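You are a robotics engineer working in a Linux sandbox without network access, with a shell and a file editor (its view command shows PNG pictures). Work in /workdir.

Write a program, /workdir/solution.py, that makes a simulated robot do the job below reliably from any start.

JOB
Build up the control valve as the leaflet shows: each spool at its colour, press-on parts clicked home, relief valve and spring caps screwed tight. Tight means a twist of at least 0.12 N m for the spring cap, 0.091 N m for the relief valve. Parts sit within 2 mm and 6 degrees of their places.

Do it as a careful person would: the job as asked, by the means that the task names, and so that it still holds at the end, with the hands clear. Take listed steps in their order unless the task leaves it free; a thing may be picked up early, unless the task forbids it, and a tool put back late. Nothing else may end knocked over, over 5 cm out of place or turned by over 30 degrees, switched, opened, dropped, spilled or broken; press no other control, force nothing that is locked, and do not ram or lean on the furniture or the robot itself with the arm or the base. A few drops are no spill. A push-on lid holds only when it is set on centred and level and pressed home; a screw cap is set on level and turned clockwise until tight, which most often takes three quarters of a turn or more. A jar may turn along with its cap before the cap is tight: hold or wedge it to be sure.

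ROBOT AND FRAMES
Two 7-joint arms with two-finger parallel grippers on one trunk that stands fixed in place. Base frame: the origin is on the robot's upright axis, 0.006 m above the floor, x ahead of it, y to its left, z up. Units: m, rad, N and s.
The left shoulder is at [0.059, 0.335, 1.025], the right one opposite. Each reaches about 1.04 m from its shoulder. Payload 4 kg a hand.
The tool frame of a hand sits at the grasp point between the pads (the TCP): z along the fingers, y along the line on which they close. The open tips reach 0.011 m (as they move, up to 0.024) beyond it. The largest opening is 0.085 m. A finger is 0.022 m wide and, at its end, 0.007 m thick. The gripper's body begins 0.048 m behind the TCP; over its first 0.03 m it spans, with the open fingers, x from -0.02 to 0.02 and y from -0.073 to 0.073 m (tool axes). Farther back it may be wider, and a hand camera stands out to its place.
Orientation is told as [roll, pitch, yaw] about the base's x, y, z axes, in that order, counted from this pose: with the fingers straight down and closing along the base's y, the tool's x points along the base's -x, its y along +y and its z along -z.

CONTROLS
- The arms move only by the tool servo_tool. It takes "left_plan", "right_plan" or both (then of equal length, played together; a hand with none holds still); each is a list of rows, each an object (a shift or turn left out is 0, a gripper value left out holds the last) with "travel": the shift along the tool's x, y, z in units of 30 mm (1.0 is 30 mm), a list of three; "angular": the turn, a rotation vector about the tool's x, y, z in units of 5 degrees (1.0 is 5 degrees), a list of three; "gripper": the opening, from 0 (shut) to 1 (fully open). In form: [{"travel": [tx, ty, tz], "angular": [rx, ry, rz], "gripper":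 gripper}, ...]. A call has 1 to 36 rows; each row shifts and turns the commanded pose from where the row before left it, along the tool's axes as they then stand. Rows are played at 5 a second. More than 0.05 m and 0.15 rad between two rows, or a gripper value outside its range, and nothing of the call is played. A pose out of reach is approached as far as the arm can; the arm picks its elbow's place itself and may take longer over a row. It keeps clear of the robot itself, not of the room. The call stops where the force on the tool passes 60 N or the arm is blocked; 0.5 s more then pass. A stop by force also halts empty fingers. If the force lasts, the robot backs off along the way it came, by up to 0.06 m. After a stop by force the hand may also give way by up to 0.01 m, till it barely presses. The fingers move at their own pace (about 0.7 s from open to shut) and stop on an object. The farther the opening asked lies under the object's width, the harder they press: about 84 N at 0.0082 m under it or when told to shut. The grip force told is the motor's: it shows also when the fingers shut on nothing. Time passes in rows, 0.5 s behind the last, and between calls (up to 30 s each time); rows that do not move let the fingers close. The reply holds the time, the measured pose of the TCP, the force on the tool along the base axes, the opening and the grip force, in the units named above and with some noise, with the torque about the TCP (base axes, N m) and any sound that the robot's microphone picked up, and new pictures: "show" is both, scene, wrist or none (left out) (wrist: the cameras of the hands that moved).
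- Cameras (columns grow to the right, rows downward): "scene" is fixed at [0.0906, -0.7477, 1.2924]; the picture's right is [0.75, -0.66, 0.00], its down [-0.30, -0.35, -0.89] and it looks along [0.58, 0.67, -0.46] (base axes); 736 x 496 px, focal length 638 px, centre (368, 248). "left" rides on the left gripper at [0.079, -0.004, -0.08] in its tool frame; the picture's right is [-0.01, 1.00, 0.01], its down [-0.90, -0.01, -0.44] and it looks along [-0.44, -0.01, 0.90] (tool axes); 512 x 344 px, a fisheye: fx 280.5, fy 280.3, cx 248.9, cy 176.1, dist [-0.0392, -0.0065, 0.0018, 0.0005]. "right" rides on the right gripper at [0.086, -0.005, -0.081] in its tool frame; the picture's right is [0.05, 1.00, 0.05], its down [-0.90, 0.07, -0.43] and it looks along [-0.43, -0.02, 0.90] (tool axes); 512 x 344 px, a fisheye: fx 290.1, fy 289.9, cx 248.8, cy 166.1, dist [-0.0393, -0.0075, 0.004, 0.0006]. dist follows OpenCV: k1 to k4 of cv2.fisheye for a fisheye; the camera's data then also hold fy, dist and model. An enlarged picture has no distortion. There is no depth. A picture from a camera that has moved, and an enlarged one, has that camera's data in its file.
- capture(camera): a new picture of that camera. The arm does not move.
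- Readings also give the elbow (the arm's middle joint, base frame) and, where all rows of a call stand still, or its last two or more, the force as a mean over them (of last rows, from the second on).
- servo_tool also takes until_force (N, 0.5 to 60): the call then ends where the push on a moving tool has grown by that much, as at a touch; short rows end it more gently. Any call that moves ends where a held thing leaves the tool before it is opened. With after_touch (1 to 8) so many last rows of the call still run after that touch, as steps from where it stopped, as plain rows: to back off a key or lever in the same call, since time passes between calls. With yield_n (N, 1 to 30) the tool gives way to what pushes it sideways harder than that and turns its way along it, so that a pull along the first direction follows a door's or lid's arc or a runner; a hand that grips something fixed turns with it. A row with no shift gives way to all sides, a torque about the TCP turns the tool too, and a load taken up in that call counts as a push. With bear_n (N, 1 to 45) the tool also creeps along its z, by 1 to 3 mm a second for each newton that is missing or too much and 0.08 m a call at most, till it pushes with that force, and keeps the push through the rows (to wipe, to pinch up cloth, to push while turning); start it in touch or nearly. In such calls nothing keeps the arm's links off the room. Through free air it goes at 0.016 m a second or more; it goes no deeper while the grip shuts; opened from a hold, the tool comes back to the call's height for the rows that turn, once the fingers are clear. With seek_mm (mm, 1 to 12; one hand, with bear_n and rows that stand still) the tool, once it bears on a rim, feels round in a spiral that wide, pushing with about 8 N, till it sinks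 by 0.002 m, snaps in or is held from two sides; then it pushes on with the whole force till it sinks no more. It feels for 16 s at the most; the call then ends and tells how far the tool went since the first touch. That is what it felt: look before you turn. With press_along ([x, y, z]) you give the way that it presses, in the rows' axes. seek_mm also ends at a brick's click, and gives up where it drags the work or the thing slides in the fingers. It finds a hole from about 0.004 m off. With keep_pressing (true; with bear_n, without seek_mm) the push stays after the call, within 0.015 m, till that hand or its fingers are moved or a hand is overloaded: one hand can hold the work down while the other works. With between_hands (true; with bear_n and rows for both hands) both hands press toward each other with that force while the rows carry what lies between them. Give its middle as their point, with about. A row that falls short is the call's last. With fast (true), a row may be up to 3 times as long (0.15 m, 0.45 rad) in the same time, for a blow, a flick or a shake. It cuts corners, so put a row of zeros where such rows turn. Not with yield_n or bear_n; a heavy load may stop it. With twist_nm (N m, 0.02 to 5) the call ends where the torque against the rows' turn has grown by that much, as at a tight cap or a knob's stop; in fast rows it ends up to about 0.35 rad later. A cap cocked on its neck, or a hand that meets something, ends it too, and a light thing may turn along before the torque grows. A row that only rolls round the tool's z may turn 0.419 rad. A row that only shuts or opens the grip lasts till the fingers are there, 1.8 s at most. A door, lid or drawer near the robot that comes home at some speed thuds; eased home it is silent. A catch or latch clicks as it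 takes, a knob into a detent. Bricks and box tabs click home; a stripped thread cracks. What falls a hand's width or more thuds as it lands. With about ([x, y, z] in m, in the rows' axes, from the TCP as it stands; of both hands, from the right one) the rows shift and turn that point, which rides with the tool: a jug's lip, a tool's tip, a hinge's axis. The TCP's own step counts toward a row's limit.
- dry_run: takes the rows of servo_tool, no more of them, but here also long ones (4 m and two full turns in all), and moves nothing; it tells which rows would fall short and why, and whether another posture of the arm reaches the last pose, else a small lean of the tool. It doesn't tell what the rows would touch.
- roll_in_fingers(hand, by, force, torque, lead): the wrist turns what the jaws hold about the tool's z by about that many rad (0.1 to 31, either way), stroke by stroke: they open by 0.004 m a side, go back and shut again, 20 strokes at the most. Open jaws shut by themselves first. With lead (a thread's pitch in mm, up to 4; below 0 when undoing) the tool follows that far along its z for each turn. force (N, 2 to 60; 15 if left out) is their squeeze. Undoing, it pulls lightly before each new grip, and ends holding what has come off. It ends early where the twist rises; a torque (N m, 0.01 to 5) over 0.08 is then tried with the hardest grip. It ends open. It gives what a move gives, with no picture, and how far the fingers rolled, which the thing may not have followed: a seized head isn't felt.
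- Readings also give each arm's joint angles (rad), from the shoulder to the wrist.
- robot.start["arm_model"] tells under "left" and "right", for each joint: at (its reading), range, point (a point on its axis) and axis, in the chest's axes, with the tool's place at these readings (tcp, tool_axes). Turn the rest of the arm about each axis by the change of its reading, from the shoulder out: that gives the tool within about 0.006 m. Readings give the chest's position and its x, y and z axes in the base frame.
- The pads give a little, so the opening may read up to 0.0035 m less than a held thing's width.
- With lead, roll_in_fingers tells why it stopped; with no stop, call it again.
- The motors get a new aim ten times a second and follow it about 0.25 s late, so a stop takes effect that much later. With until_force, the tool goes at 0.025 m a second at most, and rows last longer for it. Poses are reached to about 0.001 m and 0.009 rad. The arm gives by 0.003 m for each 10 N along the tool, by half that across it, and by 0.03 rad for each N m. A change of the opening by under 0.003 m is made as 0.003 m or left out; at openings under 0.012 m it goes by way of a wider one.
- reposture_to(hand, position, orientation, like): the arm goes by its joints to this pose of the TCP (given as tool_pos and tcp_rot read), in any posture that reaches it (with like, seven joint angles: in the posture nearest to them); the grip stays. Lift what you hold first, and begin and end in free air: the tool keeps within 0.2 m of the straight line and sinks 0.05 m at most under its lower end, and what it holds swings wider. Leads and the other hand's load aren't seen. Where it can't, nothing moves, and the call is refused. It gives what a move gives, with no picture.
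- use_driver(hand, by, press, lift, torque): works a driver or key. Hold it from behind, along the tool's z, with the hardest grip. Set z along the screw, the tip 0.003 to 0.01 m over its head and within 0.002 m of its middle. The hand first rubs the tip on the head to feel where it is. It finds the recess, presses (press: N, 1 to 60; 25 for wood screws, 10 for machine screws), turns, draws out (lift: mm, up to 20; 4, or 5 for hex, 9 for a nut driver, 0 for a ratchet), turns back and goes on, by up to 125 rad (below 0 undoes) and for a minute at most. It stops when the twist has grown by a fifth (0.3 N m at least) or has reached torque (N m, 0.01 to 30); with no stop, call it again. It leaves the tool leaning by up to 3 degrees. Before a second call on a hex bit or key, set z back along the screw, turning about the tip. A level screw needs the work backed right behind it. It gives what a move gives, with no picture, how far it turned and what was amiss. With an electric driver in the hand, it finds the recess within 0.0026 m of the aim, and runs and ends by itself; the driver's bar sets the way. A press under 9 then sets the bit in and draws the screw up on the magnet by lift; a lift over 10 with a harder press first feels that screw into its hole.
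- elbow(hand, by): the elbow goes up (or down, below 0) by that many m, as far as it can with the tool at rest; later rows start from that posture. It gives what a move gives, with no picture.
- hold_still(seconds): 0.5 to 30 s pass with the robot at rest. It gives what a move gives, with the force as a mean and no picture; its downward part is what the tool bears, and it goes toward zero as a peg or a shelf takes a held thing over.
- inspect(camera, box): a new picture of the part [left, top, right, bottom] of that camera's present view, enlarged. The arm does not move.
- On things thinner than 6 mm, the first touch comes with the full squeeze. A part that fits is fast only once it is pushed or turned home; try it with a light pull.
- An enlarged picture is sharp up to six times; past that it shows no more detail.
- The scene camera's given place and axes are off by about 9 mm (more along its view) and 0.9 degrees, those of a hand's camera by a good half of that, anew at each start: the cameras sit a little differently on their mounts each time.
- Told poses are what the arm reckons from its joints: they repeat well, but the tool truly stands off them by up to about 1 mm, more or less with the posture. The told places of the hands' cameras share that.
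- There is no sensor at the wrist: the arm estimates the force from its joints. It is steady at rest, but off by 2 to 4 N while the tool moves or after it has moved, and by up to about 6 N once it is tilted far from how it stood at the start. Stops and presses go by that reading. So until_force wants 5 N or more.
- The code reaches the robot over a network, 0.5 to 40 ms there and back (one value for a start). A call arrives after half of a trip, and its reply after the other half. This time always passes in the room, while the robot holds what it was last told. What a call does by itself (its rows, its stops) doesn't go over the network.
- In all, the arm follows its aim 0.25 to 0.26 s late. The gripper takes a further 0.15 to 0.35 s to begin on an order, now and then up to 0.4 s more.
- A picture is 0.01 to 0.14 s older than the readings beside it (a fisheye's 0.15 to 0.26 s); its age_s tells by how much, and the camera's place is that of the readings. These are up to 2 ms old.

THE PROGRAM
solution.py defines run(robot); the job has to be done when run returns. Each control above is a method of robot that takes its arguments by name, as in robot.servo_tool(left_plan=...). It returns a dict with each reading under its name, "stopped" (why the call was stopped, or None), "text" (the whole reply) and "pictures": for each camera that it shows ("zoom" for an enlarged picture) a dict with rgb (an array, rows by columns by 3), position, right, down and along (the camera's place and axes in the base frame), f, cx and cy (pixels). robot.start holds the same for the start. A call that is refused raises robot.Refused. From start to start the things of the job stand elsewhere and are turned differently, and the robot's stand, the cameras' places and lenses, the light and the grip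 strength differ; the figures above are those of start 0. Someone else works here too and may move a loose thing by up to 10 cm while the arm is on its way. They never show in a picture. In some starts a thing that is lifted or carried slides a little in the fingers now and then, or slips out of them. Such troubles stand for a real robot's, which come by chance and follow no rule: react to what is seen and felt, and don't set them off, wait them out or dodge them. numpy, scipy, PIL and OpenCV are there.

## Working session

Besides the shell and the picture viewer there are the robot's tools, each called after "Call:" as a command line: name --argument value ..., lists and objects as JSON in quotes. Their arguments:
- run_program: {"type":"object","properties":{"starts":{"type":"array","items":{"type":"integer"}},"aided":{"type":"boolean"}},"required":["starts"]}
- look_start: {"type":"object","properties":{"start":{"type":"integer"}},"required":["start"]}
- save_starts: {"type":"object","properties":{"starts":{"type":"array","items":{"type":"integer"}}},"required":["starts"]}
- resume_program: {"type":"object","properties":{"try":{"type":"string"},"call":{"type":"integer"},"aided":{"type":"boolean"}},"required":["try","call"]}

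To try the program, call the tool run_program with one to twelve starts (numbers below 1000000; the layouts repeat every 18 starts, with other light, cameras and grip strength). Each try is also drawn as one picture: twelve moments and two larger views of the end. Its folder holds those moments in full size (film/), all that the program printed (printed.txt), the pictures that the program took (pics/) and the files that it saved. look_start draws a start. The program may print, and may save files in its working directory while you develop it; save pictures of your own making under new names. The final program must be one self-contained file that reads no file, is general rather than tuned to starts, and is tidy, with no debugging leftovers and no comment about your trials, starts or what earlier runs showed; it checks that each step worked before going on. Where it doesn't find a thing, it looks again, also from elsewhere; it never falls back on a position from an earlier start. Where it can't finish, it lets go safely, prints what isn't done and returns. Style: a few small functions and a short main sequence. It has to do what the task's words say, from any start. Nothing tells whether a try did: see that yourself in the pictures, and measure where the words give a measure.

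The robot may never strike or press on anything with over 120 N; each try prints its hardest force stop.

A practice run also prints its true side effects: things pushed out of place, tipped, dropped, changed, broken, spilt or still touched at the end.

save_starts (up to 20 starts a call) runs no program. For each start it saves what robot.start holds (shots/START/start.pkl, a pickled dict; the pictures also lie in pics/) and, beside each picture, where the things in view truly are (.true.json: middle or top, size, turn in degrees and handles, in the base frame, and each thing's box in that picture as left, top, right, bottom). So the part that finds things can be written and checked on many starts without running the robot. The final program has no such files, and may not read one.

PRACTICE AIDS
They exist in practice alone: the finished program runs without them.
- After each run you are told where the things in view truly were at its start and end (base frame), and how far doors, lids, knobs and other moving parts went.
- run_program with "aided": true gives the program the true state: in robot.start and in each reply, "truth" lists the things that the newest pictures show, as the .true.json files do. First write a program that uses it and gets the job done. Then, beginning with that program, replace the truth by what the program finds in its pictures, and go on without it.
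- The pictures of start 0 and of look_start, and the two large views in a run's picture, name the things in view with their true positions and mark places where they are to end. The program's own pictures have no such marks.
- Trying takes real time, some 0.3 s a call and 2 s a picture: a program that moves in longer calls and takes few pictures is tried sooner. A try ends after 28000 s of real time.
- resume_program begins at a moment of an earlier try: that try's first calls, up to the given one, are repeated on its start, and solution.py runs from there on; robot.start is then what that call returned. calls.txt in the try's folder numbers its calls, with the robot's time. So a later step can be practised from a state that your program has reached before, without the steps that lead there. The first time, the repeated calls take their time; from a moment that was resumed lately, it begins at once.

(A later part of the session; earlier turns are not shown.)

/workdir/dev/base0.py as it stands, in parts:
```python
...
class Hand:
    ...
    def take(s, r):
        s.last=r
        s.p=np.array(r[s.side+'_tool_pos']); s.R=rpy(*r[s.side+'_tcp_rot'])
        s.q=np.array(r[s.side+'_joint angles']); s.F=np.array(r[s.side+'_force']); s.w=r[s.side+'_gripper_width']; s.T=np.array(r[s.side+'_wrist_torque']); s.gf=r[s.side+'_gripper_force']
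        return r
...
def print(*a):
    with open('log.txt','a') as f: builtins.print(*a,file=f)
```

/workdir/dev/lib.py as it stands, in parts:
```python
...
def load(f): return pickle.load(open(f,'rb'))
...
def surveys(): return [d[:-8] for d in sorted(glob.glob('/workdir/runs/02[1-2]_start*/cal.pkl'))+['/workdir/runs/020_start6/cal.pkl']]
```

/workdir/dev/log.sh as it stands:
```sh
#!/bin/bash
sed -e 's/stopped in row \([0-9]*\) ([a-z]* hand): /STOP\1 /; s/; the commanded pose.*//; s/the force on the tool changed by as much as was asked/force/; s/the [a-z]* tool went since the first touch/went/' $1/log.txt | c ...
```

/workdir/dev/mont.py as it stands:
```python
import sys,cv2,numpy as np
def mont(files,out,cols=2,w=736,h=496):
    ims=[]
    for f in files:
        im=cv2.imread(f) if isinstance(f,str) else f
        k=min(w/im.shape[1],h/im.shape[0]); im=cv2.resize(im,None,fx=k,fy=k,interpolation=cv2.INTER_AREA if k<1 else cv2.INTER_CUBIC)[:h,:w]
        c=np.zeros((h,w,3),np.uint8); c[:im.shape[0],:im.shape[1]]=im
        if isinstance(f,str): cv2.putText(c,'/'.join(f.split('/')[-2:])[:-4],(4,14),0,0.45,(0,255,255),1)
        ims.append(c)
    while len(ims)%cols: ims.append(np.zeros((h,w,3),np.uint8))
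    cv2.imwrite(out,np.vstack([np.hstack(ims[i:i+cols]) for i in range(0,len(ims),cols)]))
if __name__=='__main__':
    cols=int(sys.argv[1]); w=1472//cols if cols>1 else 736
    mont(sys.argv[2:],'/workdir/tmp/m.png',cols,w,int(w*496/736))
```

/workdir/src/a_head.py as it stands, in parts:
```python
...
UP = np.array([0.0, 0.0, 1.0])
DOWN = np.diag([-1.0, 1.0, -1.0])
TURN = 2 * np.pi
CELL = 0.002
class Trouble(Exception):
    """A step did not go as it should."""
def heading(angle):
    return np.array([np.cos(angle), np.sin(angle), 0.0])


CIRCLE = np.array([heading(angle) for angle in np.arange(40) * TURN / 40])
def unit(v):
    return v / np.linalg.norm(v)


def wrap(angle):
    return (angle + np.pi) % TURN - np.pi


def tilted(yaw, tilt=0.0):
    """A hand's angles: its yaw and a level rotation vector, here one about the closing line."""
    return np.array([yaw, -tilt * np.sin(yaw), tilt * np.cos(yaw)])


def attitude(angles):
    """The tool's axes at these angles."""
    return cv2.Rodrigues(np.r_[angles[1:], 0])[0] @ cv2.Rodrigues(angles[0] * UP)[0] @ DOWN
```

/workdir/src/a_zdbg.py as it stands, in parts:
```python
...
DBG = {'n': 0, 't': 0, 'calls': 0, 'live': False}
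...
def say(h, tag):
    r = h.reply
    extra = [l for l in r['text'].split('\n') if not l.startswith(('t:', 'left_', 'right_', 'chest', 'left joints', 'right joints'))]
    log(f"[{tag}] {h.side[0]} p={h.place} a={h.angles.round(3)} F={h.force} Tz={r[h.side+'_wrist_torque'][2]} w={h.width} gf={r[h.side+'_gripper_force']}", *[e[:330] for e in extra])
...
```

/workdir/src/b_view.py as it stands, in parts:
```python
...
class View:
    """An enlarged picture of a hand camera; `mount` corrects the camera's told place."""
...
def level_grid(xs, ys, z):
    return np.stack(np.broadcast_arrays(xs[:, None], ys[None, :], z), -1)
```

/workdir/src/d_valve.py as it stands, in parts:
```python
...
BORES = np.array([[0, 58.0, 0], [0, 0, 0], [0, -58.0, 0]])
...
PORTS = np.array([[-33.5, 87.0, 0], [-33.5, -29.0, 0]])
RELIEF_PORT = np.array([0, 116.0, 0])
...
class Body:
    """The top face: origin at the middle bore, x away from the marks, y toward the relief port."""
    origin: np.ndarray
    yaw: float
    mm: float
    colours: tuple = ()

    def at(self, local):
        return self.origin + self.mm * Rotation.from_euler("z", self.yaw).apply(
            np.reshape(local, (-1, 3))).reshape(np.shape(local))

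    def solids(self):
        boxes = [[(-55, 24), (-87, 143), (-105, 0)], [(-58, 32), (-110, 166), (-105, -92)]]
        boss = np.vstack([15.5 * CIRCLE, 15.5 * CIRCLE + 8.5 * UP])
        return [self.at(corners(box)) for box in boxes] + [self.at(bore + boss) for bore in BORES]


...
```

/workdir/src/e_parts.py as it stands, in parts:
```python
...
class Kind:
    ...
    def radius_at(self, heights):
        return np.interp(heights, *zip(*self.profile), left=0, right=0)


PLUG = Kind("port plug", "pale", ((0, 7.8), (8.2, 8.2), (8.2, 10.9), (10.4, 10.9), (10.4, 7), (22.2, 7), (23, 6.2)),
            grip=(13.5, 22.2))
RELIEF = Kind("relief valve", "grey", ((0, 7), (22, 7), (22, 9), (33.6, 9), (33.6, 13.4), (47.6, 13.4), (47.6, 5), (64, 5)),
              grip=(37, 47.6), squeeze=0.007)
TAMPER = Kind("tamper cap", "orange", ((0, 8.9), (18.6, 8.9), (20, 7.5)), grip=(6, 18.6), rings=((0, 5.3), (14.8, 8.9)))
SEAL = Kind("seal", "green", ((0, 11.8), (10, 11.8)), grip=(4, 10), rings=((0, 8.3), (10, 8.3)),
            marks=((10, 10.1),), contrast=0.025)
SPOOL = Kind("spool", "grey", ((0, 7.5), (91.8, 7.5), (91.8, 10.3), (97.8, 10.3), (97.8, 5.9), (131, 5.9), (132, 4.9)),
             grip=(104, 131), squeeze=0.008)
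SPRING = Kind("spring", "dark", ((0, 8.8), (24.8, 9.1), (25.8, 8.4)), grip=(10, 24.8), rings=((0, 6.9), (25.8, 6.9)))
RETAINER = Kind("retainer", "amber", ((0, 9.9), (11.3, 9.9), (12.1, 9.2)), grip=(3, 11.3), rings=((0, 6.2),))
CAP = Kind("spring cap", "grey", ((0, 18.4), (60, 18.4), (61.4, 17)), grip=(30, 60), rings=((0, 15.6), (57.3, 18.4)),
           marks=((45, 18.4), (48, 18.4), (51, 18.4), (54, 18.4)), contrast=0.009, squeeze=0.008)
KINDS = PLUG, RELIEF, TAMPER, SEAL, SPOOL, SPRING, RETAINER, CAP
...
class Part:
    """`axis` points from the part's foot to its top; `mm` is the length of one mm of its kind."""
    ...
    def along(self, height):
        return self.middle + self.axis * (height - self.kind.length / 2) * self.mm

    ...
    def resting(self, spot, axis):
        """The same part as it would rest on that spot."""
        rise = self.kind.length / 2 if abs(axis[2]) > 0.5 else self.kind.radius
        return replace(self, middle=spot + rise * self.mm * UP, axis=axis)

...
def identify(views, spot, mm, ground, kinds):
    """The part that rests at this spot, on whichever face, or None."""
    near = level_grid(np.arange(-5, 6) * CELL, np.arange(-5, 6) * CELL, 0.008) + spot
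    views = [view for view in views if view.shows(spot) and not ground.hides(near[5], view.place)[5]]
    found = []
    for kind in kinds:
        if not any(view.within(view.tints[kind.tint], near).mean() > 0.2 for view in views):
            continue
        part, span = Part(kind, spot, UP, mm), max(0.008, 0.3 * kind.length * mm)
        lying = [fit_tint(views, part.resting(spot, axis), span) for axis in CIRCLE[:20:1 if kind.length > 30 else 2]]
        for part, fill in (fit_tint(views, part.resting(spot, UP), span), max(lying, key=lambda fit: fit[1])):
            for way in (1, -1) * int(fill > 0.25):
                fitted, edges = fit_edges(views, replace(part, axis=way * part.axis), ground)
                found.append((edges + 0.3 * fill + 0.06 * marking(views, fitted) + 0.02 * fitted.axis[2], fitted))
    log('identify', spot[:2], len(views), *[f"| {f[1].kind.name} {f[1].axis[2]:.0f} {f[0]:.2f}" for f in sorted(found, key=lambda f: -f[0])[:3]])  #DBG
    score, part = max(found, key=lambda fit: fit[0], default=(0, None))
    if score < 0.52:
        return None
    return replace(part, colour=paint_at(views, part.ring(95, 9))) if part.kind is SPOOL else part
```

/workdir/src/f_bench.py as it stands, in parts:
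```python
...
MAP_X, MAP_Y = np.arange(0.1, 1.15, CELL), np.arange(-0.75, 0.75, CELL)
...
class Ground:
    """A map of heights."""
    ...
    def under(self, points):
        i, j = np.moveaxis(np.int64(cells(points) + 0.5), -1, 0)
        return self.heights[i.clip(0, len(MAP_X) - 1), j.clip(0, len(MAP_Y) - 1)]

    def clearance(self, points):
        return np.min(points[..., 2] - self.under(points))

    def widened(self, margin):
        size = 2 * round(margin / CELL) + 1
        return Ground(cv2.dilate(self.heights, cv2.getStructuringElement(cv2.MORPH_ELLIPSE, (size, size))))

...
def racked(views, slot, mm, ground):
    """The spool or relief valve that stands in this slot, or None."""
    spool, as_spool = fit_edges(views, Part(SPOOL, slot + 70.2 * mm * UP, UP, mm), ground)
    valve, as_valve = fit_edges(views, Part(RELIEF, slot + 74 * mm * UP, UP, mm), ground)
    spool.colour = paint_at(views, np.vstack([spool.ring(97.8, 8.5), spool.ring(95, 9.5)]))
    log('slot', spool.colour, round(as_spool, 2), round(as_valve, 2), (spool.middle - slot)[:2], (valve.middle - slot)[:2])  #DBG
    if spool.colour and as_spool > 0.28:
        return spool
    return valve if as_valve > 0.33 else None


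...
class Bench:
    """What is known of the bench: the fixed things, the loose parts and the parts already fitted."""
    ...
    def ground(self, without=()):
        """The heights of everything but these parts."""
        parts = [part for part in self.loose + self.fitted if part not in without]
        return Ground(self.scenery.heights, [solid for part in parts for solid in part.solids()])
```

View /workdir/tmp/m.png

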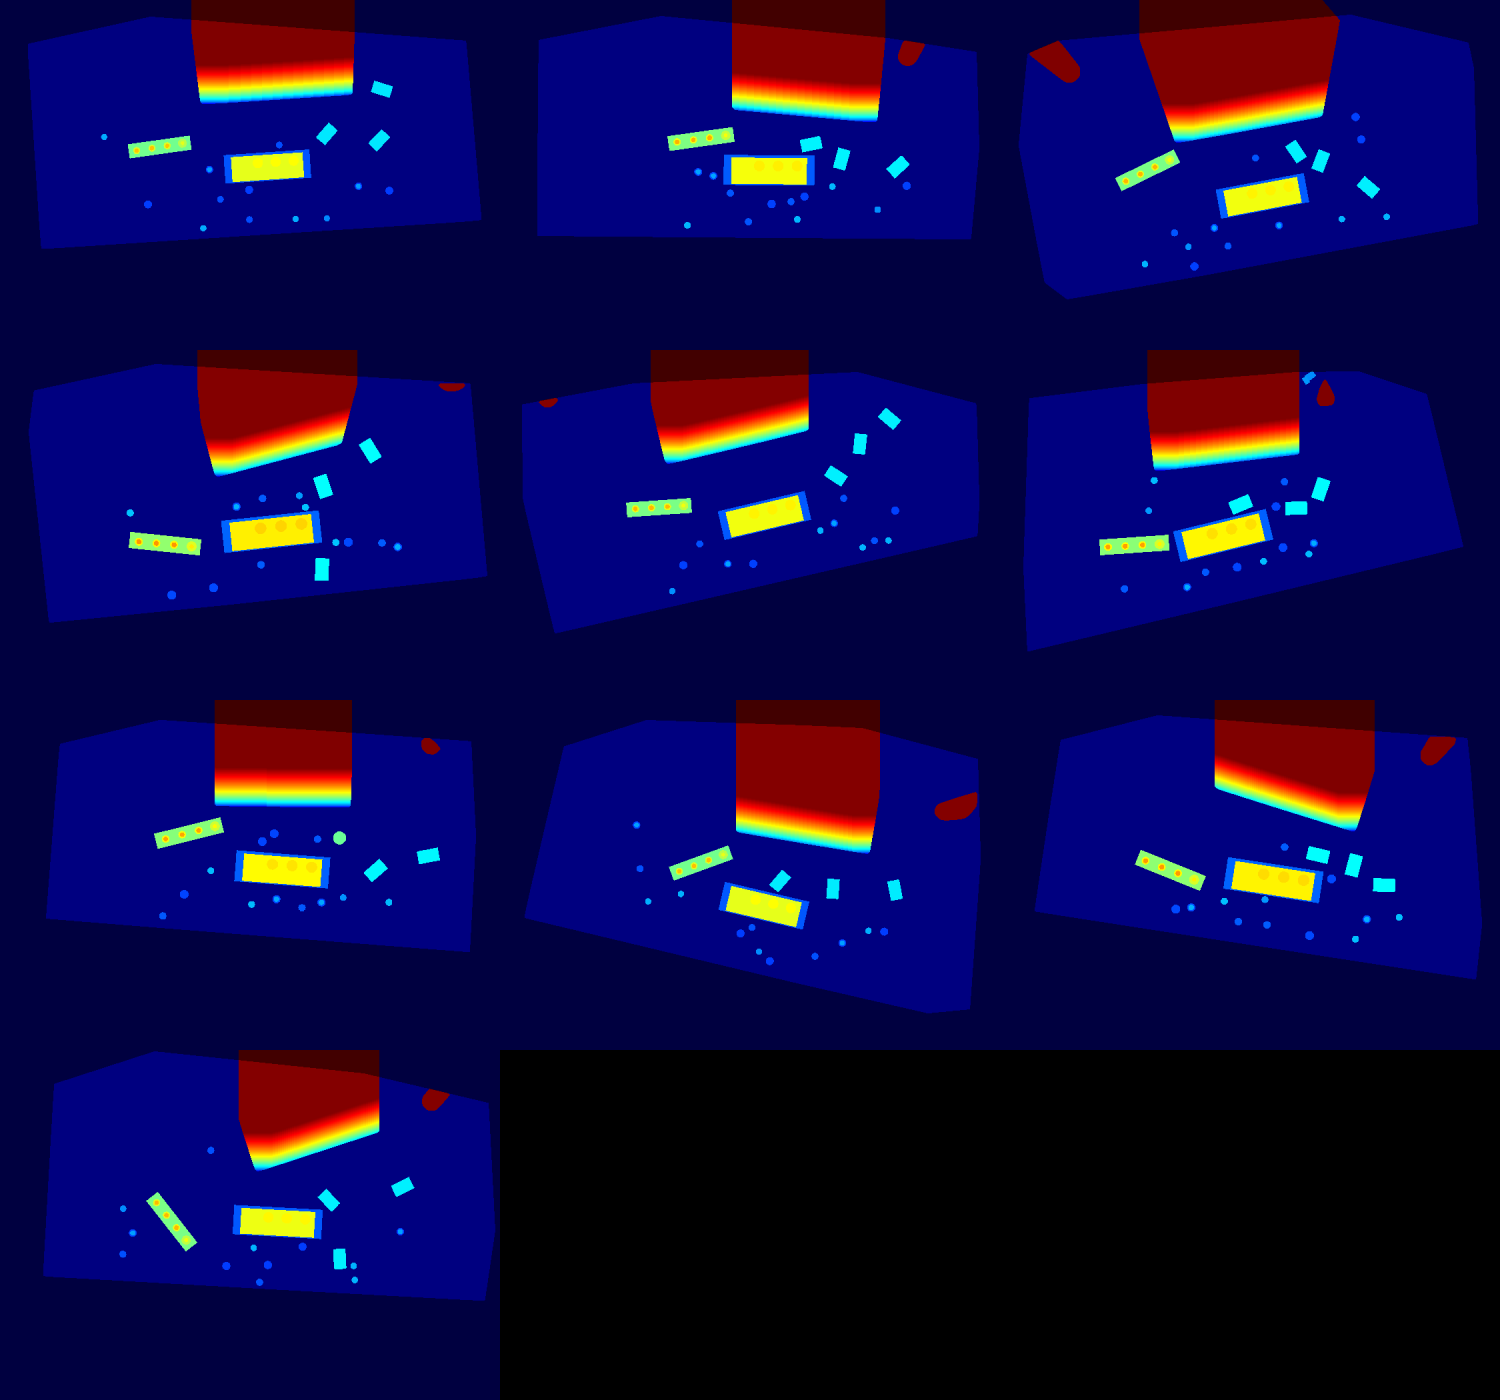

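```bash
cd /workdir && dev/log.sh runs/019_start4 170 | grep -v "   T " | tail -42; grep -n -A3 "roll" runs/01[2-5]_start4/log.txt | cut -c1-330 | head -12
```

```text
#7 569s free [0.4, 0.39, 0.39, 0.41]
#8 573s [fwd 4.00] r p=[ 0.5721 -0.0913  0.9171] a=[ 1.7   -0.003 -0.004] F=[-2.1 -0.1  0. ] Tz=0.17 w=0.0396 gf=17.9
#13 583s after [0.19, 0.18, 0.16, 0.17]
#14 588s [back] r p=[ 0.5735 -0.0939  0.9174] a=[ 5.7   -0.005  0.002] F=[ 0.8 -2.4 -1.3] Tz=0.18 w=0.0396 gf=17.7
#15 592s [fwd 8.00] r p=[ 0.5723 -0.0915  0.916 ] a=[ 1.702 -0.007 -0.004] F=[-4.2 -1.1  0.4] Tz=0.2 w=0.0396 gf=16.6
#17 598s [back] r p=[ 0.5737 -0.094   0.9166] a=[ 5.698 -0.009  0.003] F=[ 0.  -2.1  3. ] Tz=0.21 w=0.0393 gf=16.7
#18 602s [fwd 12.00] r p=[ 0.5721 -0.0915  0.915 ] a=[ 1.698 -0.007 -0.005] F=[-4.2 -0.5  0.3] Tz=0.18 w=0.0393 gf=16.9
#20 608s [back] r p=[ 0.5735 -0.094   0.9147] a=[ 5.698 -0.006  0.004] F=[ 1.7 -1.4 -0.8] Tz=0.19 w=0.0399 gf=17.2
#21 612s [fwd 16.00] r p=[ 0.5721 -0.0917  0.9133] a=[ 1.7   -0.005 -0.005] F=[-4.4 -0.5 -1.2] Tz=0.13 w=0.0399 gf=17.4
#23 617s [back] r p=[ 0.5735 -0.094   0.9134] a=[ 5.7   -0.009  0.005] F=[-0.6 -0.1  0.1] Tz=0.29 w=0.0396 gf=17.3
#24 621s [fwd 20.00] r p=[ 0.5723 -0.0913  0.9123] a=[ 1.7   -0.002 -0.002] F=[-4.6 -0.4 -0.2] Tz=0.12 w=0.0396 gf=17.4
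#26 627s [back] r p=[ 0.5733 -0.0938  0.9127] a=[ 5.7   -0.011  0.01 ] F=[ 0.4 -1.3 -1.4] Tz=0.13 w=0.0396 gf=16.9
#30 637s free [0.13, 0.12, 0.12, 0.12]
#31 644s [fwd 22.20] r p=[ 0.5725 -0.0932  0.9121] a=[3.496 0.007 0.003] F=[ 1.7 -0.5  0.4] Tz=0.03 w=0.0393 gf=17.9 STOP24 the torque grew by the amount asked
#32 644s STOP24 the torque grew by the amount asked, the commanded pose is now the measured one
#36 655s after [0.03, 0.06, 0.07, 0.08]
#37 659s [back] r p=[ 0.572  -0.0932  0.9121] a=[ 5.702 -0.001 -0.002] F=[ 0.8  0.7 -0.4] Tz=0.2 w=0.0388 gf=17.8
#38 660s [fwd 22.25] r p=[ 0.5715 -0.0925  0.912 ] a=[ 5.649  0.    -0.002] F=[-0.1  1.1 -0.7] Tz=0.23 w=0.0393 gf=18.5 STOP2 the torque grew by the amount asked
#39 660s STOP2 the torque grew by the amount asked, the commanded pose is now the measured one
#43 670s after [0.22, 0.23, 0.25, 0.26]
#44 672s [creep] r p=[ 0.5718 -0.0926  0.9119] a=[ 5.571  0.    -0.002] F=[-1.6  1.3 -0.8] Tz=0.81 w=0.0393 gf=19.0
#46 673s [creep] r p=[ 0.5732 -0.094   0.912 ] a=[ 5.468  0.002 -0.002] F=[-0.4 -0.2 -0.6] Tz=0.62 w=0.0396 gf=20.5
#48 674s [creep] r p=[ 0.5732 -0.094   0.912 ] a=[ 5.365  0.002 -0.002] F=[ 0.7  0.  -0.8] Tz=0.6 w=0.0399 gf=20.2
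#50 676s [creep] r p=[ 0.5728 -0.0936  0.9121] a=[ 5.259  0.002 -0.002] F=[ 0.9  0.8 -1.8] Tz=0.51 w=0.0396 gf=19.8
#52 677s [creep] r p=[ 0.573  -0.0939  0.9121] a=[5.168 0.002 0.002] F=[ 1.4  0.8 -0.9] Tz=0.66 w=0.0393 gf=18.2
#54 678s [creep] r p=[ 0.573  -0.094   0.9121] a=[5.072 0.    0.   ] F=[ 0.7  0.4 -1. ] Tz=0.71 w=0.0396 gf=18.5
#56 680s [creep] r p=[ 0.5725 -0.0921  0.912 ] a=[4.972 0.002 0.   ] F=[-0.4  3.2 -0.4] Tz=0.73 w=0.0396 gf=19.9
#58 681s [creep] r p=[ 0.573  -0.0941  0.912 ] a=[ 4.868  0.004 -0.002] F=[ 2.2  2.5 -1.2] Tz=0.53 w=0.0399 gf=20.4
#63 691s light [0.53, 0.49, 0.51, 0.5]
#65 693s [creep] r p=[ 0.573  -0.0933  0.9121] a=[ 4.777  0.002 -0.002] F=[ 2.9  3.3 -1.2] Tz=0.92 w=0.0396 gf=35.4
#67 695s [creep] r p=[ 0.5728 -0.0938  0.9119] a=[ 4.669  0.002 -0.002] F=[ 1.3  0.2 -1.9] Tz=0.64 w=0.0393 gf=34.6
#69 696s [creep] r p=[ 0.5728 -0.0936  0.912 ] a=[ 4.583  0.002 -0.002] F=[ 3.9  0.3 -1.1] Tz=1.12 w=0.0393 gf=32.7
#71 697s [creep] r p=[ 0.5729 -0.0927  0.9122] a=[ 4.48   0.004 -0.002] F=[ 3.7  1.8 -1.4] Tz=0.99 w=0.0396 gf=34.2
#73 699s [creep] r p=[ 0.5725 -0.0941  0.9122] a=[ 4.377 -0.002  0.002] F=[ 0.9 -2.3 -1.1] Tz=0.86 w=0.0399 gf=35.9
#75 700s [creep] r p=[ 0.5731 -0.0928  0.9121] a=[4.27  0.002 0.   ] F=[ 2.2  2.7 -2. ] Tz=0.88 w=0.0399 gf=35.6
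#77 701s [creep] r p=[ 0.5723 -0.0941  0.9122] a=[4.171 0.002 0.002] F=[-1.6 -0.8 -2.2] Tz=0.74 w=0.0393 gf=34.3
#79 702s [creep] r p=[ 0.5729 -0.0936  0.9125] a=[ 4.085  0.002 -0.004] F=[ 0.7  3.1 -2.2] Tz=1.18 w=0.0393 gf=33.0
#81 704s [creep] r p=[ 0.5726 -0.0938  0.9125] a=[ 3.986 -0.002  0.   ] F=[ 1.   0.5 -1.2] Tz=1.22 w=0.0396 gf=34.4
#83 705s [creep] r p=[ 0.5726 -0.0937  0.9125] a=[ 3.881 -0.003  0.   ] F=[-1.7 -0.1 -0.4] Tz=0.98 w=0.0396 gf=35.6
#88 715s hard [0.96, 0.9, 0.92, 0.9]
#89 716s [open] r p=[ 0.5734 -0.0936  0.912 ] a=[ 3.855 -0.004  0.   ] F=[-0.1 -0.5 -1.3] Tz=0.01 w=0.0461 gf=0.1
#94 727s open [0.01, 0.03, 0.01, 0.02]
runs/012_start4/log.txt:51:#53 135s [roll] l p=[0.5945 0.0958 0.8738] a=[2.016 0.005 0.007] F=[0.6 1.4 0. ] Tz=-0.01 w=0.0411 gf=0.1 fingers rolled: 12.008 strokes: 6
runs/012_start4/log.txt:52:#53 135s s rolled: 12.008
runs/012_start4/log.txt:53:strokes: 6 {'stopped': None, 't': 134.6, 'fingers rolled': 12.008, 'strokes': 6}
runs/012_start4/log.txt-54-#54 135s    T relief valve [0.594, 0.095, 0.846] [0.812, 0.881] 0 -125.0
--
runs/013_start4/log.txt:1:#3 190s [roll] l p=[0.5935 0.0952 0.8717] a=[2.15  0.012 0.016] F=[0.2 1.4 0.2] Tz=-0.05 w=0.0417 gf=0.1 fingers rolled: 9.861 strokes: 6 stopped: the twist at the wrist rose to the torque asked for
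runs/013_start4/log.txt:2:#3 190s s rolled: 9.861
runs/013_start4/log.txt-3-strokes: 6
runs/013_start4/log.txt:4:stopped: the twist at the wrist rose to the torque asked for {'stopped': 'the twist at the wrist rose to the torque asked for', 't': 190.4, 'fingers rolled': 9.861, 'strokes': 6}
runs/013_start4/log.txt-5-#5 190s    T relief valve [0.594, 0.095, 0.844] [0.809, 0.878] 0 10.0
runs/013_start4/log.txt-6-#13 204s [gripped] r p=[ 0.393  -0.2812  0.7627] a=[ 4.6    0.002 -0.004] F=[1.2 0.4 0.2] Tz=0.31 w=0.0192 gf=36.7
runs/013_start4/log.txt-7-#14 206s [lifted] r p=[ 0.3928 -0.2807  0.9504] a=[ 4.6    0.004 -0.004] F=[ 1.7  0.  -1.1] Tz=0.08 w=0.0192 gf=36.6
```

```bash
cd /workdir && python3 - <<'EOF'
s=open('src/e_parts.py').read()
s=s.replace("if score < 0.52:","if score < 0.55:")
open('src/e_parts.py','w').write(s)
s=open('src/f_bench.py').read()
s=s.replace("    if spool.colour and as_spool > 0.28:","    if spool.colour and as_spool > max(as_valve, 0.25):")
s=s.replace("as_valve > 0.33","as_valve > 0.3")
s=s.rstrip()+'''

    def free_spots(self, without):
        """The roomiest spot in each of several parts of the bench top."""
        room = ndimage.distance_transform_edt(self.top & (self.ground(without).heights < self.table + 0.002)) * CELL
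        grid = level_grid(MAP_X, MAP_Y, self.table)
        for x, y in ((0.46, -0.08), (0.46, 0.08), (0.55, -0.25), (0.55, 0.25), (0.66, -0.42), (0.66, 0.42)):
            merit = np.minimum(room, 0.1) - 3 * np.linalg.norm(grid - [x, y, self.table], axis=-1) ** 2 - (room < 0.04)
            yield grid.reshape(-1, 3)[np.argmax(merit)]


'''
open('src/f_bench.py','w').write(s)
s=open('src/d_valve.py').read()
s=s.replace("    colours: tuple = ()\n","")
open('src/d_valve.py','w').write(s)
EOF
cat > src/c_hand.py <<'EOF'
# ---------------------------------------------------------------- arms

UPPER_ARM, FOREARM, WRIST_TO_TCP = 0.4208, 0.3143, 0.3096
REACH = 0.728
OPEN = 0.085
PAD = 0.011     # half a finger's width
GIVE = 0.0006   # how far the aim runs ahead of the tool for each newton that it presses
WRIST_BOXES = np.array([[(-20, 20), (-30, 30), (-80, -48)], [(-46, 46), (-24, 24), (-360, -80)],
                        [(-28, 28), (-46, 46), (-360, -80)], [(-55, -33), (-22, 22), (-118, -73)],
                        [(68, 110), (-22, 18), (-105, -65)], [(40, 70), (-15, 15), (-125, -88)],
                        [(40, 95), (-50, 50), (-190, -125)]]) / 1000


def tip_length(width):
    """How far the fingertips stand beyond the TCP at this opening."""
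    return np.sqrt(0.0572 ** 2 - (width / 2 - 0.0052) ** 2) - 0.0329


def finger_boxes(width):
    """Both fingers as boxes: x, y and z ranges in the tool's axes."""
    pad, tip = 500 * width, 1000 * tip_length(width)
    one = np.array([[(-11, 11), (pad, pad + 7.5), (tip - 38, tip)],
                    [(-11, 11), (pad + 7, pad + 14), (tip - 45, tip - 7)],
                    [(-20, 20), (pad + 1, pad + 14), (-48, tip - 38)],
                    [(-14, 14), (pad + 14, pad + 33), (-60, tip - 33)],
                    [(-14, 14), (30, 66 + pad / 6), (-95, -48)]]) / 1000
    return np.vstack([one, one * [[1], [-1], [1]]])


def corners(box):
    return np.array(list(itertools.product(*box)))


@functools.cache
def hand_points(width):
    """Points on those faces of the hand that can face the bench."""
    clouds = []
    for box in np.vstack([finger_boxes(width), WRIST_BOXES]):
        cloud = corners([np.linspace(a, b, int(abs(b - a) / 0.013) + 2) for a, b in box])
        clouds.append(cloud[np.isin(cloud[:, 0], box[0]) | (cloud[:, 2] == box[2, 1])])
    return np.vstack(clouds)


def between(start, end, step=0.04, turn=0.14):
    """Poses at even steps after the first pose, up to the second."""
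    shift, swing = end[0] - start[0], end[1] - start[1]
    count = int(max(np.linalg.norm(shift) / step, (abs(swing[0]) + np.hypot(*swing[1:])) / turn)) + 1
    return [(start[0] + shift * i / count, start[1] + swing * i / count) for i in range(1, count + 1)]


class Hand:
    """One arm. A pose is a place of the TCP and the angles that `attitude` takes."""

    def __init__(self, robot, side):
        self.robot, self.side = robot, side
        self.sign = 1 if side == "left" else -1
        self.shoulder = np.array([0.06, 0.33 * self.sign, robot.start["chest position"][2]])
        self.parking = self.shoulder + [0.3, 0.27 * self.sign, 0.03], tilted(1.6 * self.sign)
        self.mount = np.zeros(6)
        self.body = None    # the valve body, as this arm reckons it
        self.read(robot.start)
        self.aim = self.place, self.angles
        self.fisheye = robot.capture(camera=side)["pictures"][side]
        self.camera_place = (self.fisheye["position"] - self.place) @ self.axes
        self.camera_axes = np.array([self.fisheye[way] for way in ("right", "down", "along")]) @ self.axes

    def read(self, reply):
        self.reply = reply
        self.place = np.array(reply[self.side + "_tool_pos"])
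        turned = Rotation.from_euler("xyz", reply[self.side + "_tcp_rot"])
        self.axes = turned.as_matrix() @ DOWN
        self.force = np.array(reply[self.side + "_force"])
        self.width = reply[self.side + "_gripper_width"]
        self.holding = self.width > 0.005 and reply[self.side + "_gripper_force"] > 3
        swing = np.cross(self.axes[:, 2], UP) / np.sinc(np.arccos(min(-self.axes[2, 2], 1)) / np.pi)
        yaw = (Rotation.from_rotvec(-swing) * turned).as_rotvec()[2]
        spin = -self.sign * reply[self.side + "_joint angles"][6]
        self.angles = np.array([self.unwound(self.place, yaw, spin), *swing[:2]])
        return reply

    def easy_yaw(self, place):
        """The yaw at which the last joint stands in the middle of its range."""
        out = place - self.shoulder
        return np.arctan2(out[1], out[0]) + np.pi

    def unwound(self, place, yaw, spin):
        """The yaw, counted so that moving between two yaws never crosses the last joint's stop."""
        near = self.easy_yaw(place) + spin
        return near + wrap(yaw - near)

    def posture(self, place, axes):
        """Stretch of the arm, bend of the wrist and angle of the last joint, with the elbow up."""
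        out = place - WRIST_TO_TCP * axes[:, 2] - self.shoulder
        stretch = np.linalg.norm(out)
        droop = np.arccos(np.clip((stretch ** 2 + FOREARM ** 2 - UPPER_ARM ** 2) / (2 * stretch * FOREARM), -1, 1))
        rise = np.arcsin(out[2] / stretch) - droop
        forearm = (np.cos(rise) * unit(out * [1, 1, 0]) + np.sin(rise) * UP) @ axes
        outward = forearm[:2] @ (out @ axes)[:2] > 0
        return stretch, np.arccos(forearm[2]) * (1 if outward else -1), np.arctan2(forearm[1], forearm[0])

    def strain(self, place, axes):
        """How awkward a pose is for the arm; infinite if it is beyond it."""
        stretch, bend, spin = self.posture(place, axes)
        if not (0.27 < stretch < REACH and 0.2 < bend < 1.95 and abs(spin) < 2.7):
            return np.inf
        return 0.7 * (stretch / REACH) ** 16 + 0.03 / bend ** 2 + 0.4 * (spin / 2.7) ** 4

    def within_reach(self, place, angles):
        """The pose, drawn level toward the shoulder as far as the arm's length asks."""
        out = place - WRIST_TO_TCP * attitude(angles)[:, 2] - self.shoulder
        level = out * [1, 1, 0]
        excess = np.linalg.norm(level) - np.sqrt(REACH ** 2 - out[2] ** 2) + 1e-4
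        return place - unit(level) * max(excess, 0), angles

    def pose(self, place, angles):
        spin = self.posture(place, attitude(angles))[2]
        return self.within_reach(place, np.array([self.unwound(place, angles[0], spin), *angles[1:]]))

    def rows(self, poses):
        """Rows that lead from the arm's aim through these poses."""
        rows = []
        for (place, angles), (goal, goal_angles) in itertools.pairwise([self.aim, *poses]):
            axes = attitude(angles)
            turn = Rotation.from_matrix(axes.T @ attitude(goal_angles)).as_rotvec(degrees=True)
            rows.append({"travel": list((goal - place) @ axes / 0.03), "angular": list(turn.round(6) / 5)})
        return rows

    def play(self, rows, **options):
        for first in range(0, len(rows), 36):
            self.read(self.robot.servo_tool(**{self.side + "_plan": rows[first:first + 36]}, **options))
            if self.reply.get('heard'): say(self, 'HEARD')  #DBG
            if self.reply["stopped"]:
                self.aim = self.place, self.angles
                if "left the tool" in self.reply["stopped"]:
                    say(self, 'SLIP')  #DBG
                    raise Trouble("it slipped out of the fingers")
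                break

    def follow(self, poses, width=None, settle=True):
        """Moves through free air. Rows count from the arm's aim, which is kept track of here."""
        place, angles = poses[-1]
        for _ in range(3):
            rows = self.rows(poses + poses[-1:] * (3 * settle))
            if width is not None:
                rows[-1 - 3 * settle]["gripper"] = min(width / OPEN, 1.0)
            self.play(rows)
            miss = np.linalg.norm(self.place - place) + 0.1 * np.linalg.norm(self.angles - angles)
            trust = 0.2 if miss < 0.0032 else 1.0
            self.aim = place + trust * (self.place - place), angles + trust * (self.angles - angles)
            if self.reply["stopped"] or miss > 0.0032: say(self, f'follow miss {miss*1000:.1f}')  #DBG
            if self.reply["stopped"] or miss > 0.04 or np.linalg.norm(self.force) > 15:
                break
            if miss < (0.0032 if settle else 0.01):
                return
            poses = between(self.aim, (place, angles))
        if self.reply["stopped"] or miss > 0.005:
            raise Trouble(f"the {self.side} arm was stopped on its way")

    def go(self, place, angles=None, **options):
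        self.follow(between(self.aim, self.pose(place, self.aim[1] if angles is None else angles)), **options)

    def lower(self, z, force=7.0):
        """Goes straight down to that height or until it touches; tells whether it touched."""
        place, angles = self.aim
        self.play(self.rows(between(self.aim, (np.r_[place[:2], z], angles), 0.004)), until_force=force)
        touched = bool(self.reply["stopped"])
        self.aim = np.r_[place[:2], self.place[2] if touched else z], angles
        say(self, f'lower {z:.4f}')  #DBG
        return touched

    def press(self, force, seek=None):
        """Pushes straight down, feeling round for a way in if `seek` (mm) is given."""
        angles = self.aim[1]
        self.play([{}] * 8, bear_n=force, press_along=list(-UP @ attitude(angles)), **({"seek_mm": seek} if seek else {}))
        if not self.reply["stopped"]:
            self.aim = self.place - UP * GIVE * max(self.force[2], 0), angles
        say(self, f'press {force} {seek}')  #DBG

    def grip(self, width):
        self.play([{"gripper": float(np.clip(width / OPEN, 0, 1))}])

    def twist(self):
        return self.read(self.robot.hold_still(seconds=1.5))[self.side + "_wrist_torque"][2]

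    def picture(self, point, radius):
        """An enlarged picture of what lies within `radius` of the point."""
        lens = self.fisheye
        seen = self.camera_axes @ ((point - self.place) @ self.axes - self.camera_place) - self.mount[:3]
        ends = (seen[:2] + [[-radius, 0], [radius, 0]]) / max(seen[2], 0.03)
        matrix = np.array([[lens["f"], 0, lens["cx"]], [0, lens["fy"], lens["cy"]], [0, 0, 1]])
        (left, v0), (right, v1) = cv2.fisheye.distortPoints(ends[None], matrix, np.array(lens["dist"], float))[0]
        height, width = lens["rgb"].shape[:2]
        row = np.clip((v0 + v1) / 2, 8, height - 8)
        box = [np.clip(left, 0, width - 20), row - 8, np.clip(right, 20, width), row + 8]
        DBG['extra'] = dict(side=self.side, mount=self.mount, place=self.place, axes=self.axes, width=self.width, point=point, note=DBG.pop('note', None))  #DBG
        reply = self.robot.inspect(camera=self.side, box=[int(round(edge)) for edge in box])
        fingers = [self.place + corners(box) @ self.axes.T for box in finger_boxes(max(self.width - 0.002, 0))]
        return View(reply["pictures"]["zoom"], self.mount, fingers)


EOF
cat > src/g_plan.py <<'EOF'
# ---------------------------------------------------------------- choosing grasps and ways

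RELAY = 3.0     # the cost of setting a part down and taking it anew


@dataclass(frozen=True, eq=False)
class Hold:
    """How a part sits in the fingers: its middle and axis in the tool's axes."""
    middle: np.ndarray
    axis: np.ndarray
    lean: float
    width: float
    cost: float


@dataclass
class Grasp:
    """A way for a hand to take a part where it is, or to leave it there from `fall` above."""
    part: Part
    hand: Hand
    hold: Hold
    yaw: float
    tilt: float
    opening: float
    fall: float
    cost: float

    def pose(self, lift=0.0):
        angles = tilted(self.yaw, self.tilt)
        return self.hand.pose(self.part.middle - attitude(angles) @ self.hold.middle + (self.fall + lift) * UP, angles)


@functools.cache
def holds(kind, mm):
    """Holds across the part at every lean, with the pads' corners clear of the bench, and holds end to end."""
    (low, high), length, radius = np.array(kind.grip) * mm, kind.length * mm, kind.radius * mm
    found = []
    for lean in np.radians(np.arange(-175, 181, 5)):
        axis = np.array([np.sin(lean), 0, -np.cos(lean)])
        way = 1 if axis[2] < 0.01 else -1
        sine, _, cosine = abs(axis)
        outward = np.array([np.copysign(cosine, way * axis[0]), 0, sine])
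        width = 2 * mm * kind.radius_at(kind.length / 2 + way * (np.mean(kind.grip) - kind.length / 2))
        centred = min(0.008, (high - low) / 2) * sine + PAD * cosine
        for beyond in {centred, min(centred, radius - 0.0025 if sine > 0.1 else 1)}:
            spare = 2 * PAD * cosine - beyond
            corner = min(low, high - 0.005 - (spare * sine / cosine if spare > 0 else -spare * cosine / sine))
            middle = outward * (PAD * cosine - beyond) + way * axis * (length / 2 - corner - PAD * sine)
            found.append(Hold(middle + tip_length(width) * UP, axis, lean, width, 200 * (centred - beyond)))
        for side in (-1, 1) * (kind.length < 62 and abs(lean) < 1.1):
            found.append(Hold((tip_length(length) - radius / 3) * UP, np.array([0, side, 0]), lean, length, 2.0))
    return found


def margins(ground):
    return [ground.widened(margin) for margin in (0.002, 0.006, 0.014)]


def grasps(hands, part, grounds, floor, rise, easy_tilt=0.6):
    """For each hand and hold, the best grasp at which the hand has room and can rise straight up."""
    best = {}
    count = 24 if abs(part.axis[2]) > 0.9 else 4
    for yaw in np.arctan2(part.axis[1], part.axis[0]) + np.arange(count) * TURN / count:
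        ahead, aside = heading(yaw) @ part.axis, heading(yaw + np.pi / 2) @ part.axis
        pitch = np.arctan2(ahead, part.axis[2] + abs(aside))
        for hold in holds(part.kind, part.mm):
            tilt = wrap(hold.lean + pitch)
            if abs(aside - hold.axis[1]) > 0.05 or not -0.7 < tilt < 1.1:
                continue
            axes = attitude(tilted(yaw, tilt))
            place = part.middle - axes @ hold.middle
            fall = max(0, floor + 0.0015 - place[2] - np.min(hand_points(hold.width) @ axes[2]))
            for slack, cost in ((0.016, 0), (0.008, 0.7)):
                opening = min(hold.width + slack, OPEN)
                points = place + fall * UP + hand_points(opening) @ axes.T
                tight, snug, roomy = (ground.clearance(points) - 0.001 for ground in grounds)
                if tight < 0 or fall > 0.007:
                    continue
                cost += hold.cost + (tilt / easy_tilt) ** 2 + 2.5 * (snug < 0) + 0.6 * (roomy < 0) + 400 * fall
                for hand in hands:
                    strain = hand.strain(place + max(rise, 0.01 - roomy) * UP, axes) + hand.strain(place, axes)
                    total = cost + strain / 2 + 0.05 * abs(yaw % TURN - hand.aim[1][0])
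                    if total < (best[hand, hold].cost if (hand, hold) in best else np.inf):
                        best[hand, hold] = Grasp(part, hand, hold, yaw, tilt, opening, fall, total)
                if roomy >= 0:
                    break
    return best


def cheapest(takes, leaves):
    pairs = [(take.cost + leaves[key].cost, take, leaves[key]) for key, take in takes.items() if key in leaves and not take.fall]
    return min(pairs, key=lambda pair: pair[0], default=(np.inf, None, None))


def rests(bench, hands, part):
    """The grasps at free spots of the bench, for each way in which the part could rest there."""
    grounds = margins(bench.ground([part]))
    axes = [UP] * (part.kind not in (SPOOL, RELIEF)) + list(CIRCLE[::5]) * int(part.axis[2] < 0.9)
    return [grasps(hands, part.resting(spot, axis), grounds, bench.table, 0.03)
            for spot in bench.free_spots([part]) for axis in axes]


def next_move(bench, hands, parts, seat):
    """How to take which of these parts and where to leave it: in its seat, or at a rest on the way there."""
    leaves = grasps(hands, seat.part(bench.body, seat.rest), margins(bench.ground(seat.stack(bench))), 0, seat.rise(bench), 0.35)
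    sources = [grasps(hands, part, margins(bench.ground([part])), bench.table, bench.rise(part)) for part in parts]
    move = min((cheapest(takes, leaves) for takes in sources), key=lambda move: move[0])
    if move[0] > RELAY + 0.5:
        relays = rests(bench, hands, min(parts, key=lambda part: part.axis[2]))
        for relay in relays * 3:
            to_go = RELAY + cheapest(relay, leaves)[0]
            for key, grasp in relay.items():
                if grasp.cost + to_go < (leaves[key].cost if key in leaves else np.inf):
                    leaves[key] = replace(grasp, cost=grasp.cost + to_go)
        move = min((cheapest(takes, leaves) for takes in sources), key=lambda move: move[0])
    if move[0] == np.inf:
        raise Trouble("no hand can take it there")
    log('MOVE', parts[0].kind.name, move[1].hand.side, f'cost {move[0]:.1f} lean {np.degrees(move[1].hold.lean):.0f}', *[f'| {g.part.middle.round(3)} ax {g.part.axis.round(1)} yaw {g.yaw % TURN:.2f} tilt {np.degrees(g.tilt):.0f} c {g.cost:.1f} fall {g.fall*1000:.0f} open {(g.opening-g.hold.width)*1000:.0f}' for g in move[1:]])  #DBG
    return move[1:]


def clear_way(hand, goal, points, ground):
    """The lowest way to the goal on which these points of the tool keep well clear: up, across and down."""
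    line = [hand.aim, *between(hand.aim, goal)]
    fine = [hand.aim, *between(hand.aim, goal, 0.01, 0.07)]
    roomy = ground.widened(0.014)

    def raised(poses, level):
        return [hand.within_reach(np.maximum(place, [-1, -1, level]), angles) for place, angles in poses]

    for level in np.arange(min(hand.aim[0][2], goal[0][2]), 1.25, 0.01):
        if all(roomy.clearance(place + points @ attitude(angles).T) > 0.012 for place, angles in raised(fine, level)):
            across = raised(line, level)
            up, down = between(hand.aim, across[0], 0.025), between(across[-1], goal, 0.025)
            return up + across + across[-1:] * (2 * (len(down) > 1)) + down
    raise Trouble("there is no clear way")


EOF
python3 - <<'EOF'
s=open('/workdir/src/f_bench.py').read()
s=s.replace('''    def free_spots(''','''    def rise(self, part):
        """How far the part has to be lifted to be free of the rack or body that it stands in."""
        return max(0.0, self.fixed.under(part.middle) - part.along(0)[2]) + 0.02

    def free_spots(''')
open('/workdir/src/f_bench.py','w').write(s)
EOF
cat > src/h_seat.py <<'EOF'
# ---------------------------------------------------------------- the leaflet

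@dataclass
class Seat:
    """A part's place on the body, and the heights of its foot where it enters, is let go and is home."""
    kind: Kind
    where: np.ndarray
    entry: float
    rest: float
    home: float
    clicks: bool = False
    twist: float = 0.0
    colour: str = ""

    def __str__(self):
        return f"{self.colour} {self.kind.name}".strip()

    def part(self, body, foot):
        return Part(self.kind, body.at(self.where + (foot + self.kind.length / 2) * UP), UP, body.mm, self.colour)

    def stack(self, bench):
        """The parts already fitted at the same place."""
        return [part for part in bench.fitted if np.linalg.norm((part.middle - bench.body.at(self.where))[:2]) < 0.01]

    def rise(self, bench):
        """How far above its rest the part has to come in from."""
        return bench.ground().under(bench.body.at(self.where)) - bench.body.at(self.rest * UP)[2] + 0.013


def leaflet(colours):
    """The seats in the leaflet's order; `colours` are those of the bores' marks."""
    bores, colours = BORES[::-1], colours[::-1]
    return [*(Seat(PLUG, port, 0, -7, -8.2, clicks=True) for port in PORTS[::-1]),
            Seat(RELIEF, RELIEF_PORT, 0, -28.3, -33.6, twist=0.091),
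            Seat(TAMPER, RELIEF_PORT, 30.2, 15.3, 14.1, clicks=True),
            *(Seat(SEAL, bore, 8.5, 7, 0, clicks=True) for bore in bores),
            *(Seat(SPOOL, bore, 10, -81.8, -81.8, colour=colour) for bore, colour in zip(bores, colours)),
            *(Seat(SPRING, bore, 50.2, 16, 16) for bore in bores),
            *(Seat(RETAINER, bore, 50.2, 43.2, 42, clicks=True) for bore in bores),
            *(Seat(CAP, bore, 8.5, 5.7, 0.3, twist=0.12) for bore in bores[[1, 0, 2]])]


EOF
cat >> dev/lib.py <<'EOF'
class FakeRobot:
    def __init__(s,st=0): s.start=load(f'/workdir/shots/{st}/start.pkl')
    def capture(s,camera): return s.start
def fake_hands():
    H=[Hand(FakeRobot(),s) for s in ('right','left')]
    for h in H: h.aim=h.pose(*h.parking)
    return H
def load_bench(d):
    D=load(d+'/bench.pkl'); B=Bench(Body(*D['body'])); B.top=D['top']; B.blocks=D['blocks']; B.fixed=Ground(B.table,B.blocks); B.scenery=Ground(D['scenery'])
    B.loose=[Part([k for k in KINDS if k.name==n][0],m,a,B.mm,c) for n,m,a,c in D['loose']]; return B
EOF
cat > tmp/t13.py <<'EOF'
exec(open('/workdir/dev/lib.py').read())
L=[]
log=lambda *a: L.append(' '.join(map(str,a)))
H=fake_hands()
for d in surveys():
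    if sys.argv[1:] and d.split('start')[1] not in sys.argv[1:]: continue
    B=load_bench(d); t0=time.time(); out=[]
    for seat in leaflet(['blue','yellow','red']):
        s=seat.kind.name[-5:]+':'
        for i in range(6):
            parts=[p for p in B.loose if p.kind is seat.kind and p.colour==seat.colour]
            try: take,leave=next_move(B,H,parts,seat)
            except Trouble as e: print('  FAIL',seat,[(p.middle,p.axis) for p in parts]); B.loose.remove(parts[0]); break
            s+=f"{take.hand.side[0].upper()}{'e' if take.hold.axis[1] else ''}{np.degrees(take.tilt):.0f}/{np.degrees(leave.tilt):.0f}({take.cost:.1f}) "
            B.loose.remove(take.part)
            if B.fixed.under(leave.part.middle)>B.table+0.05: break
            B.loose.append(leave.part)
        B.fitted.append(seat.part(B.body,seat.home)); out.append(s)
    print(d[-7:],round(time.time()-t0),''.join(out))
EOF
python3 tmp/t13.py
```

```text
Traceback (most recent call last):
  File "/workdir/tmp/t13.py", line 12, in <module>
    try: take,leave=next_move(B,H,parts,seat)
                    ~~~~~~~~~^^^^^^^^^^^^^^^^
  File "sol", line 942, in next_move
  File "sol", line 903, in grasps
  File "sol", line 887, in holds
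TypeError: can't multiply sequence by non-int of type 'numpy.bool'
```

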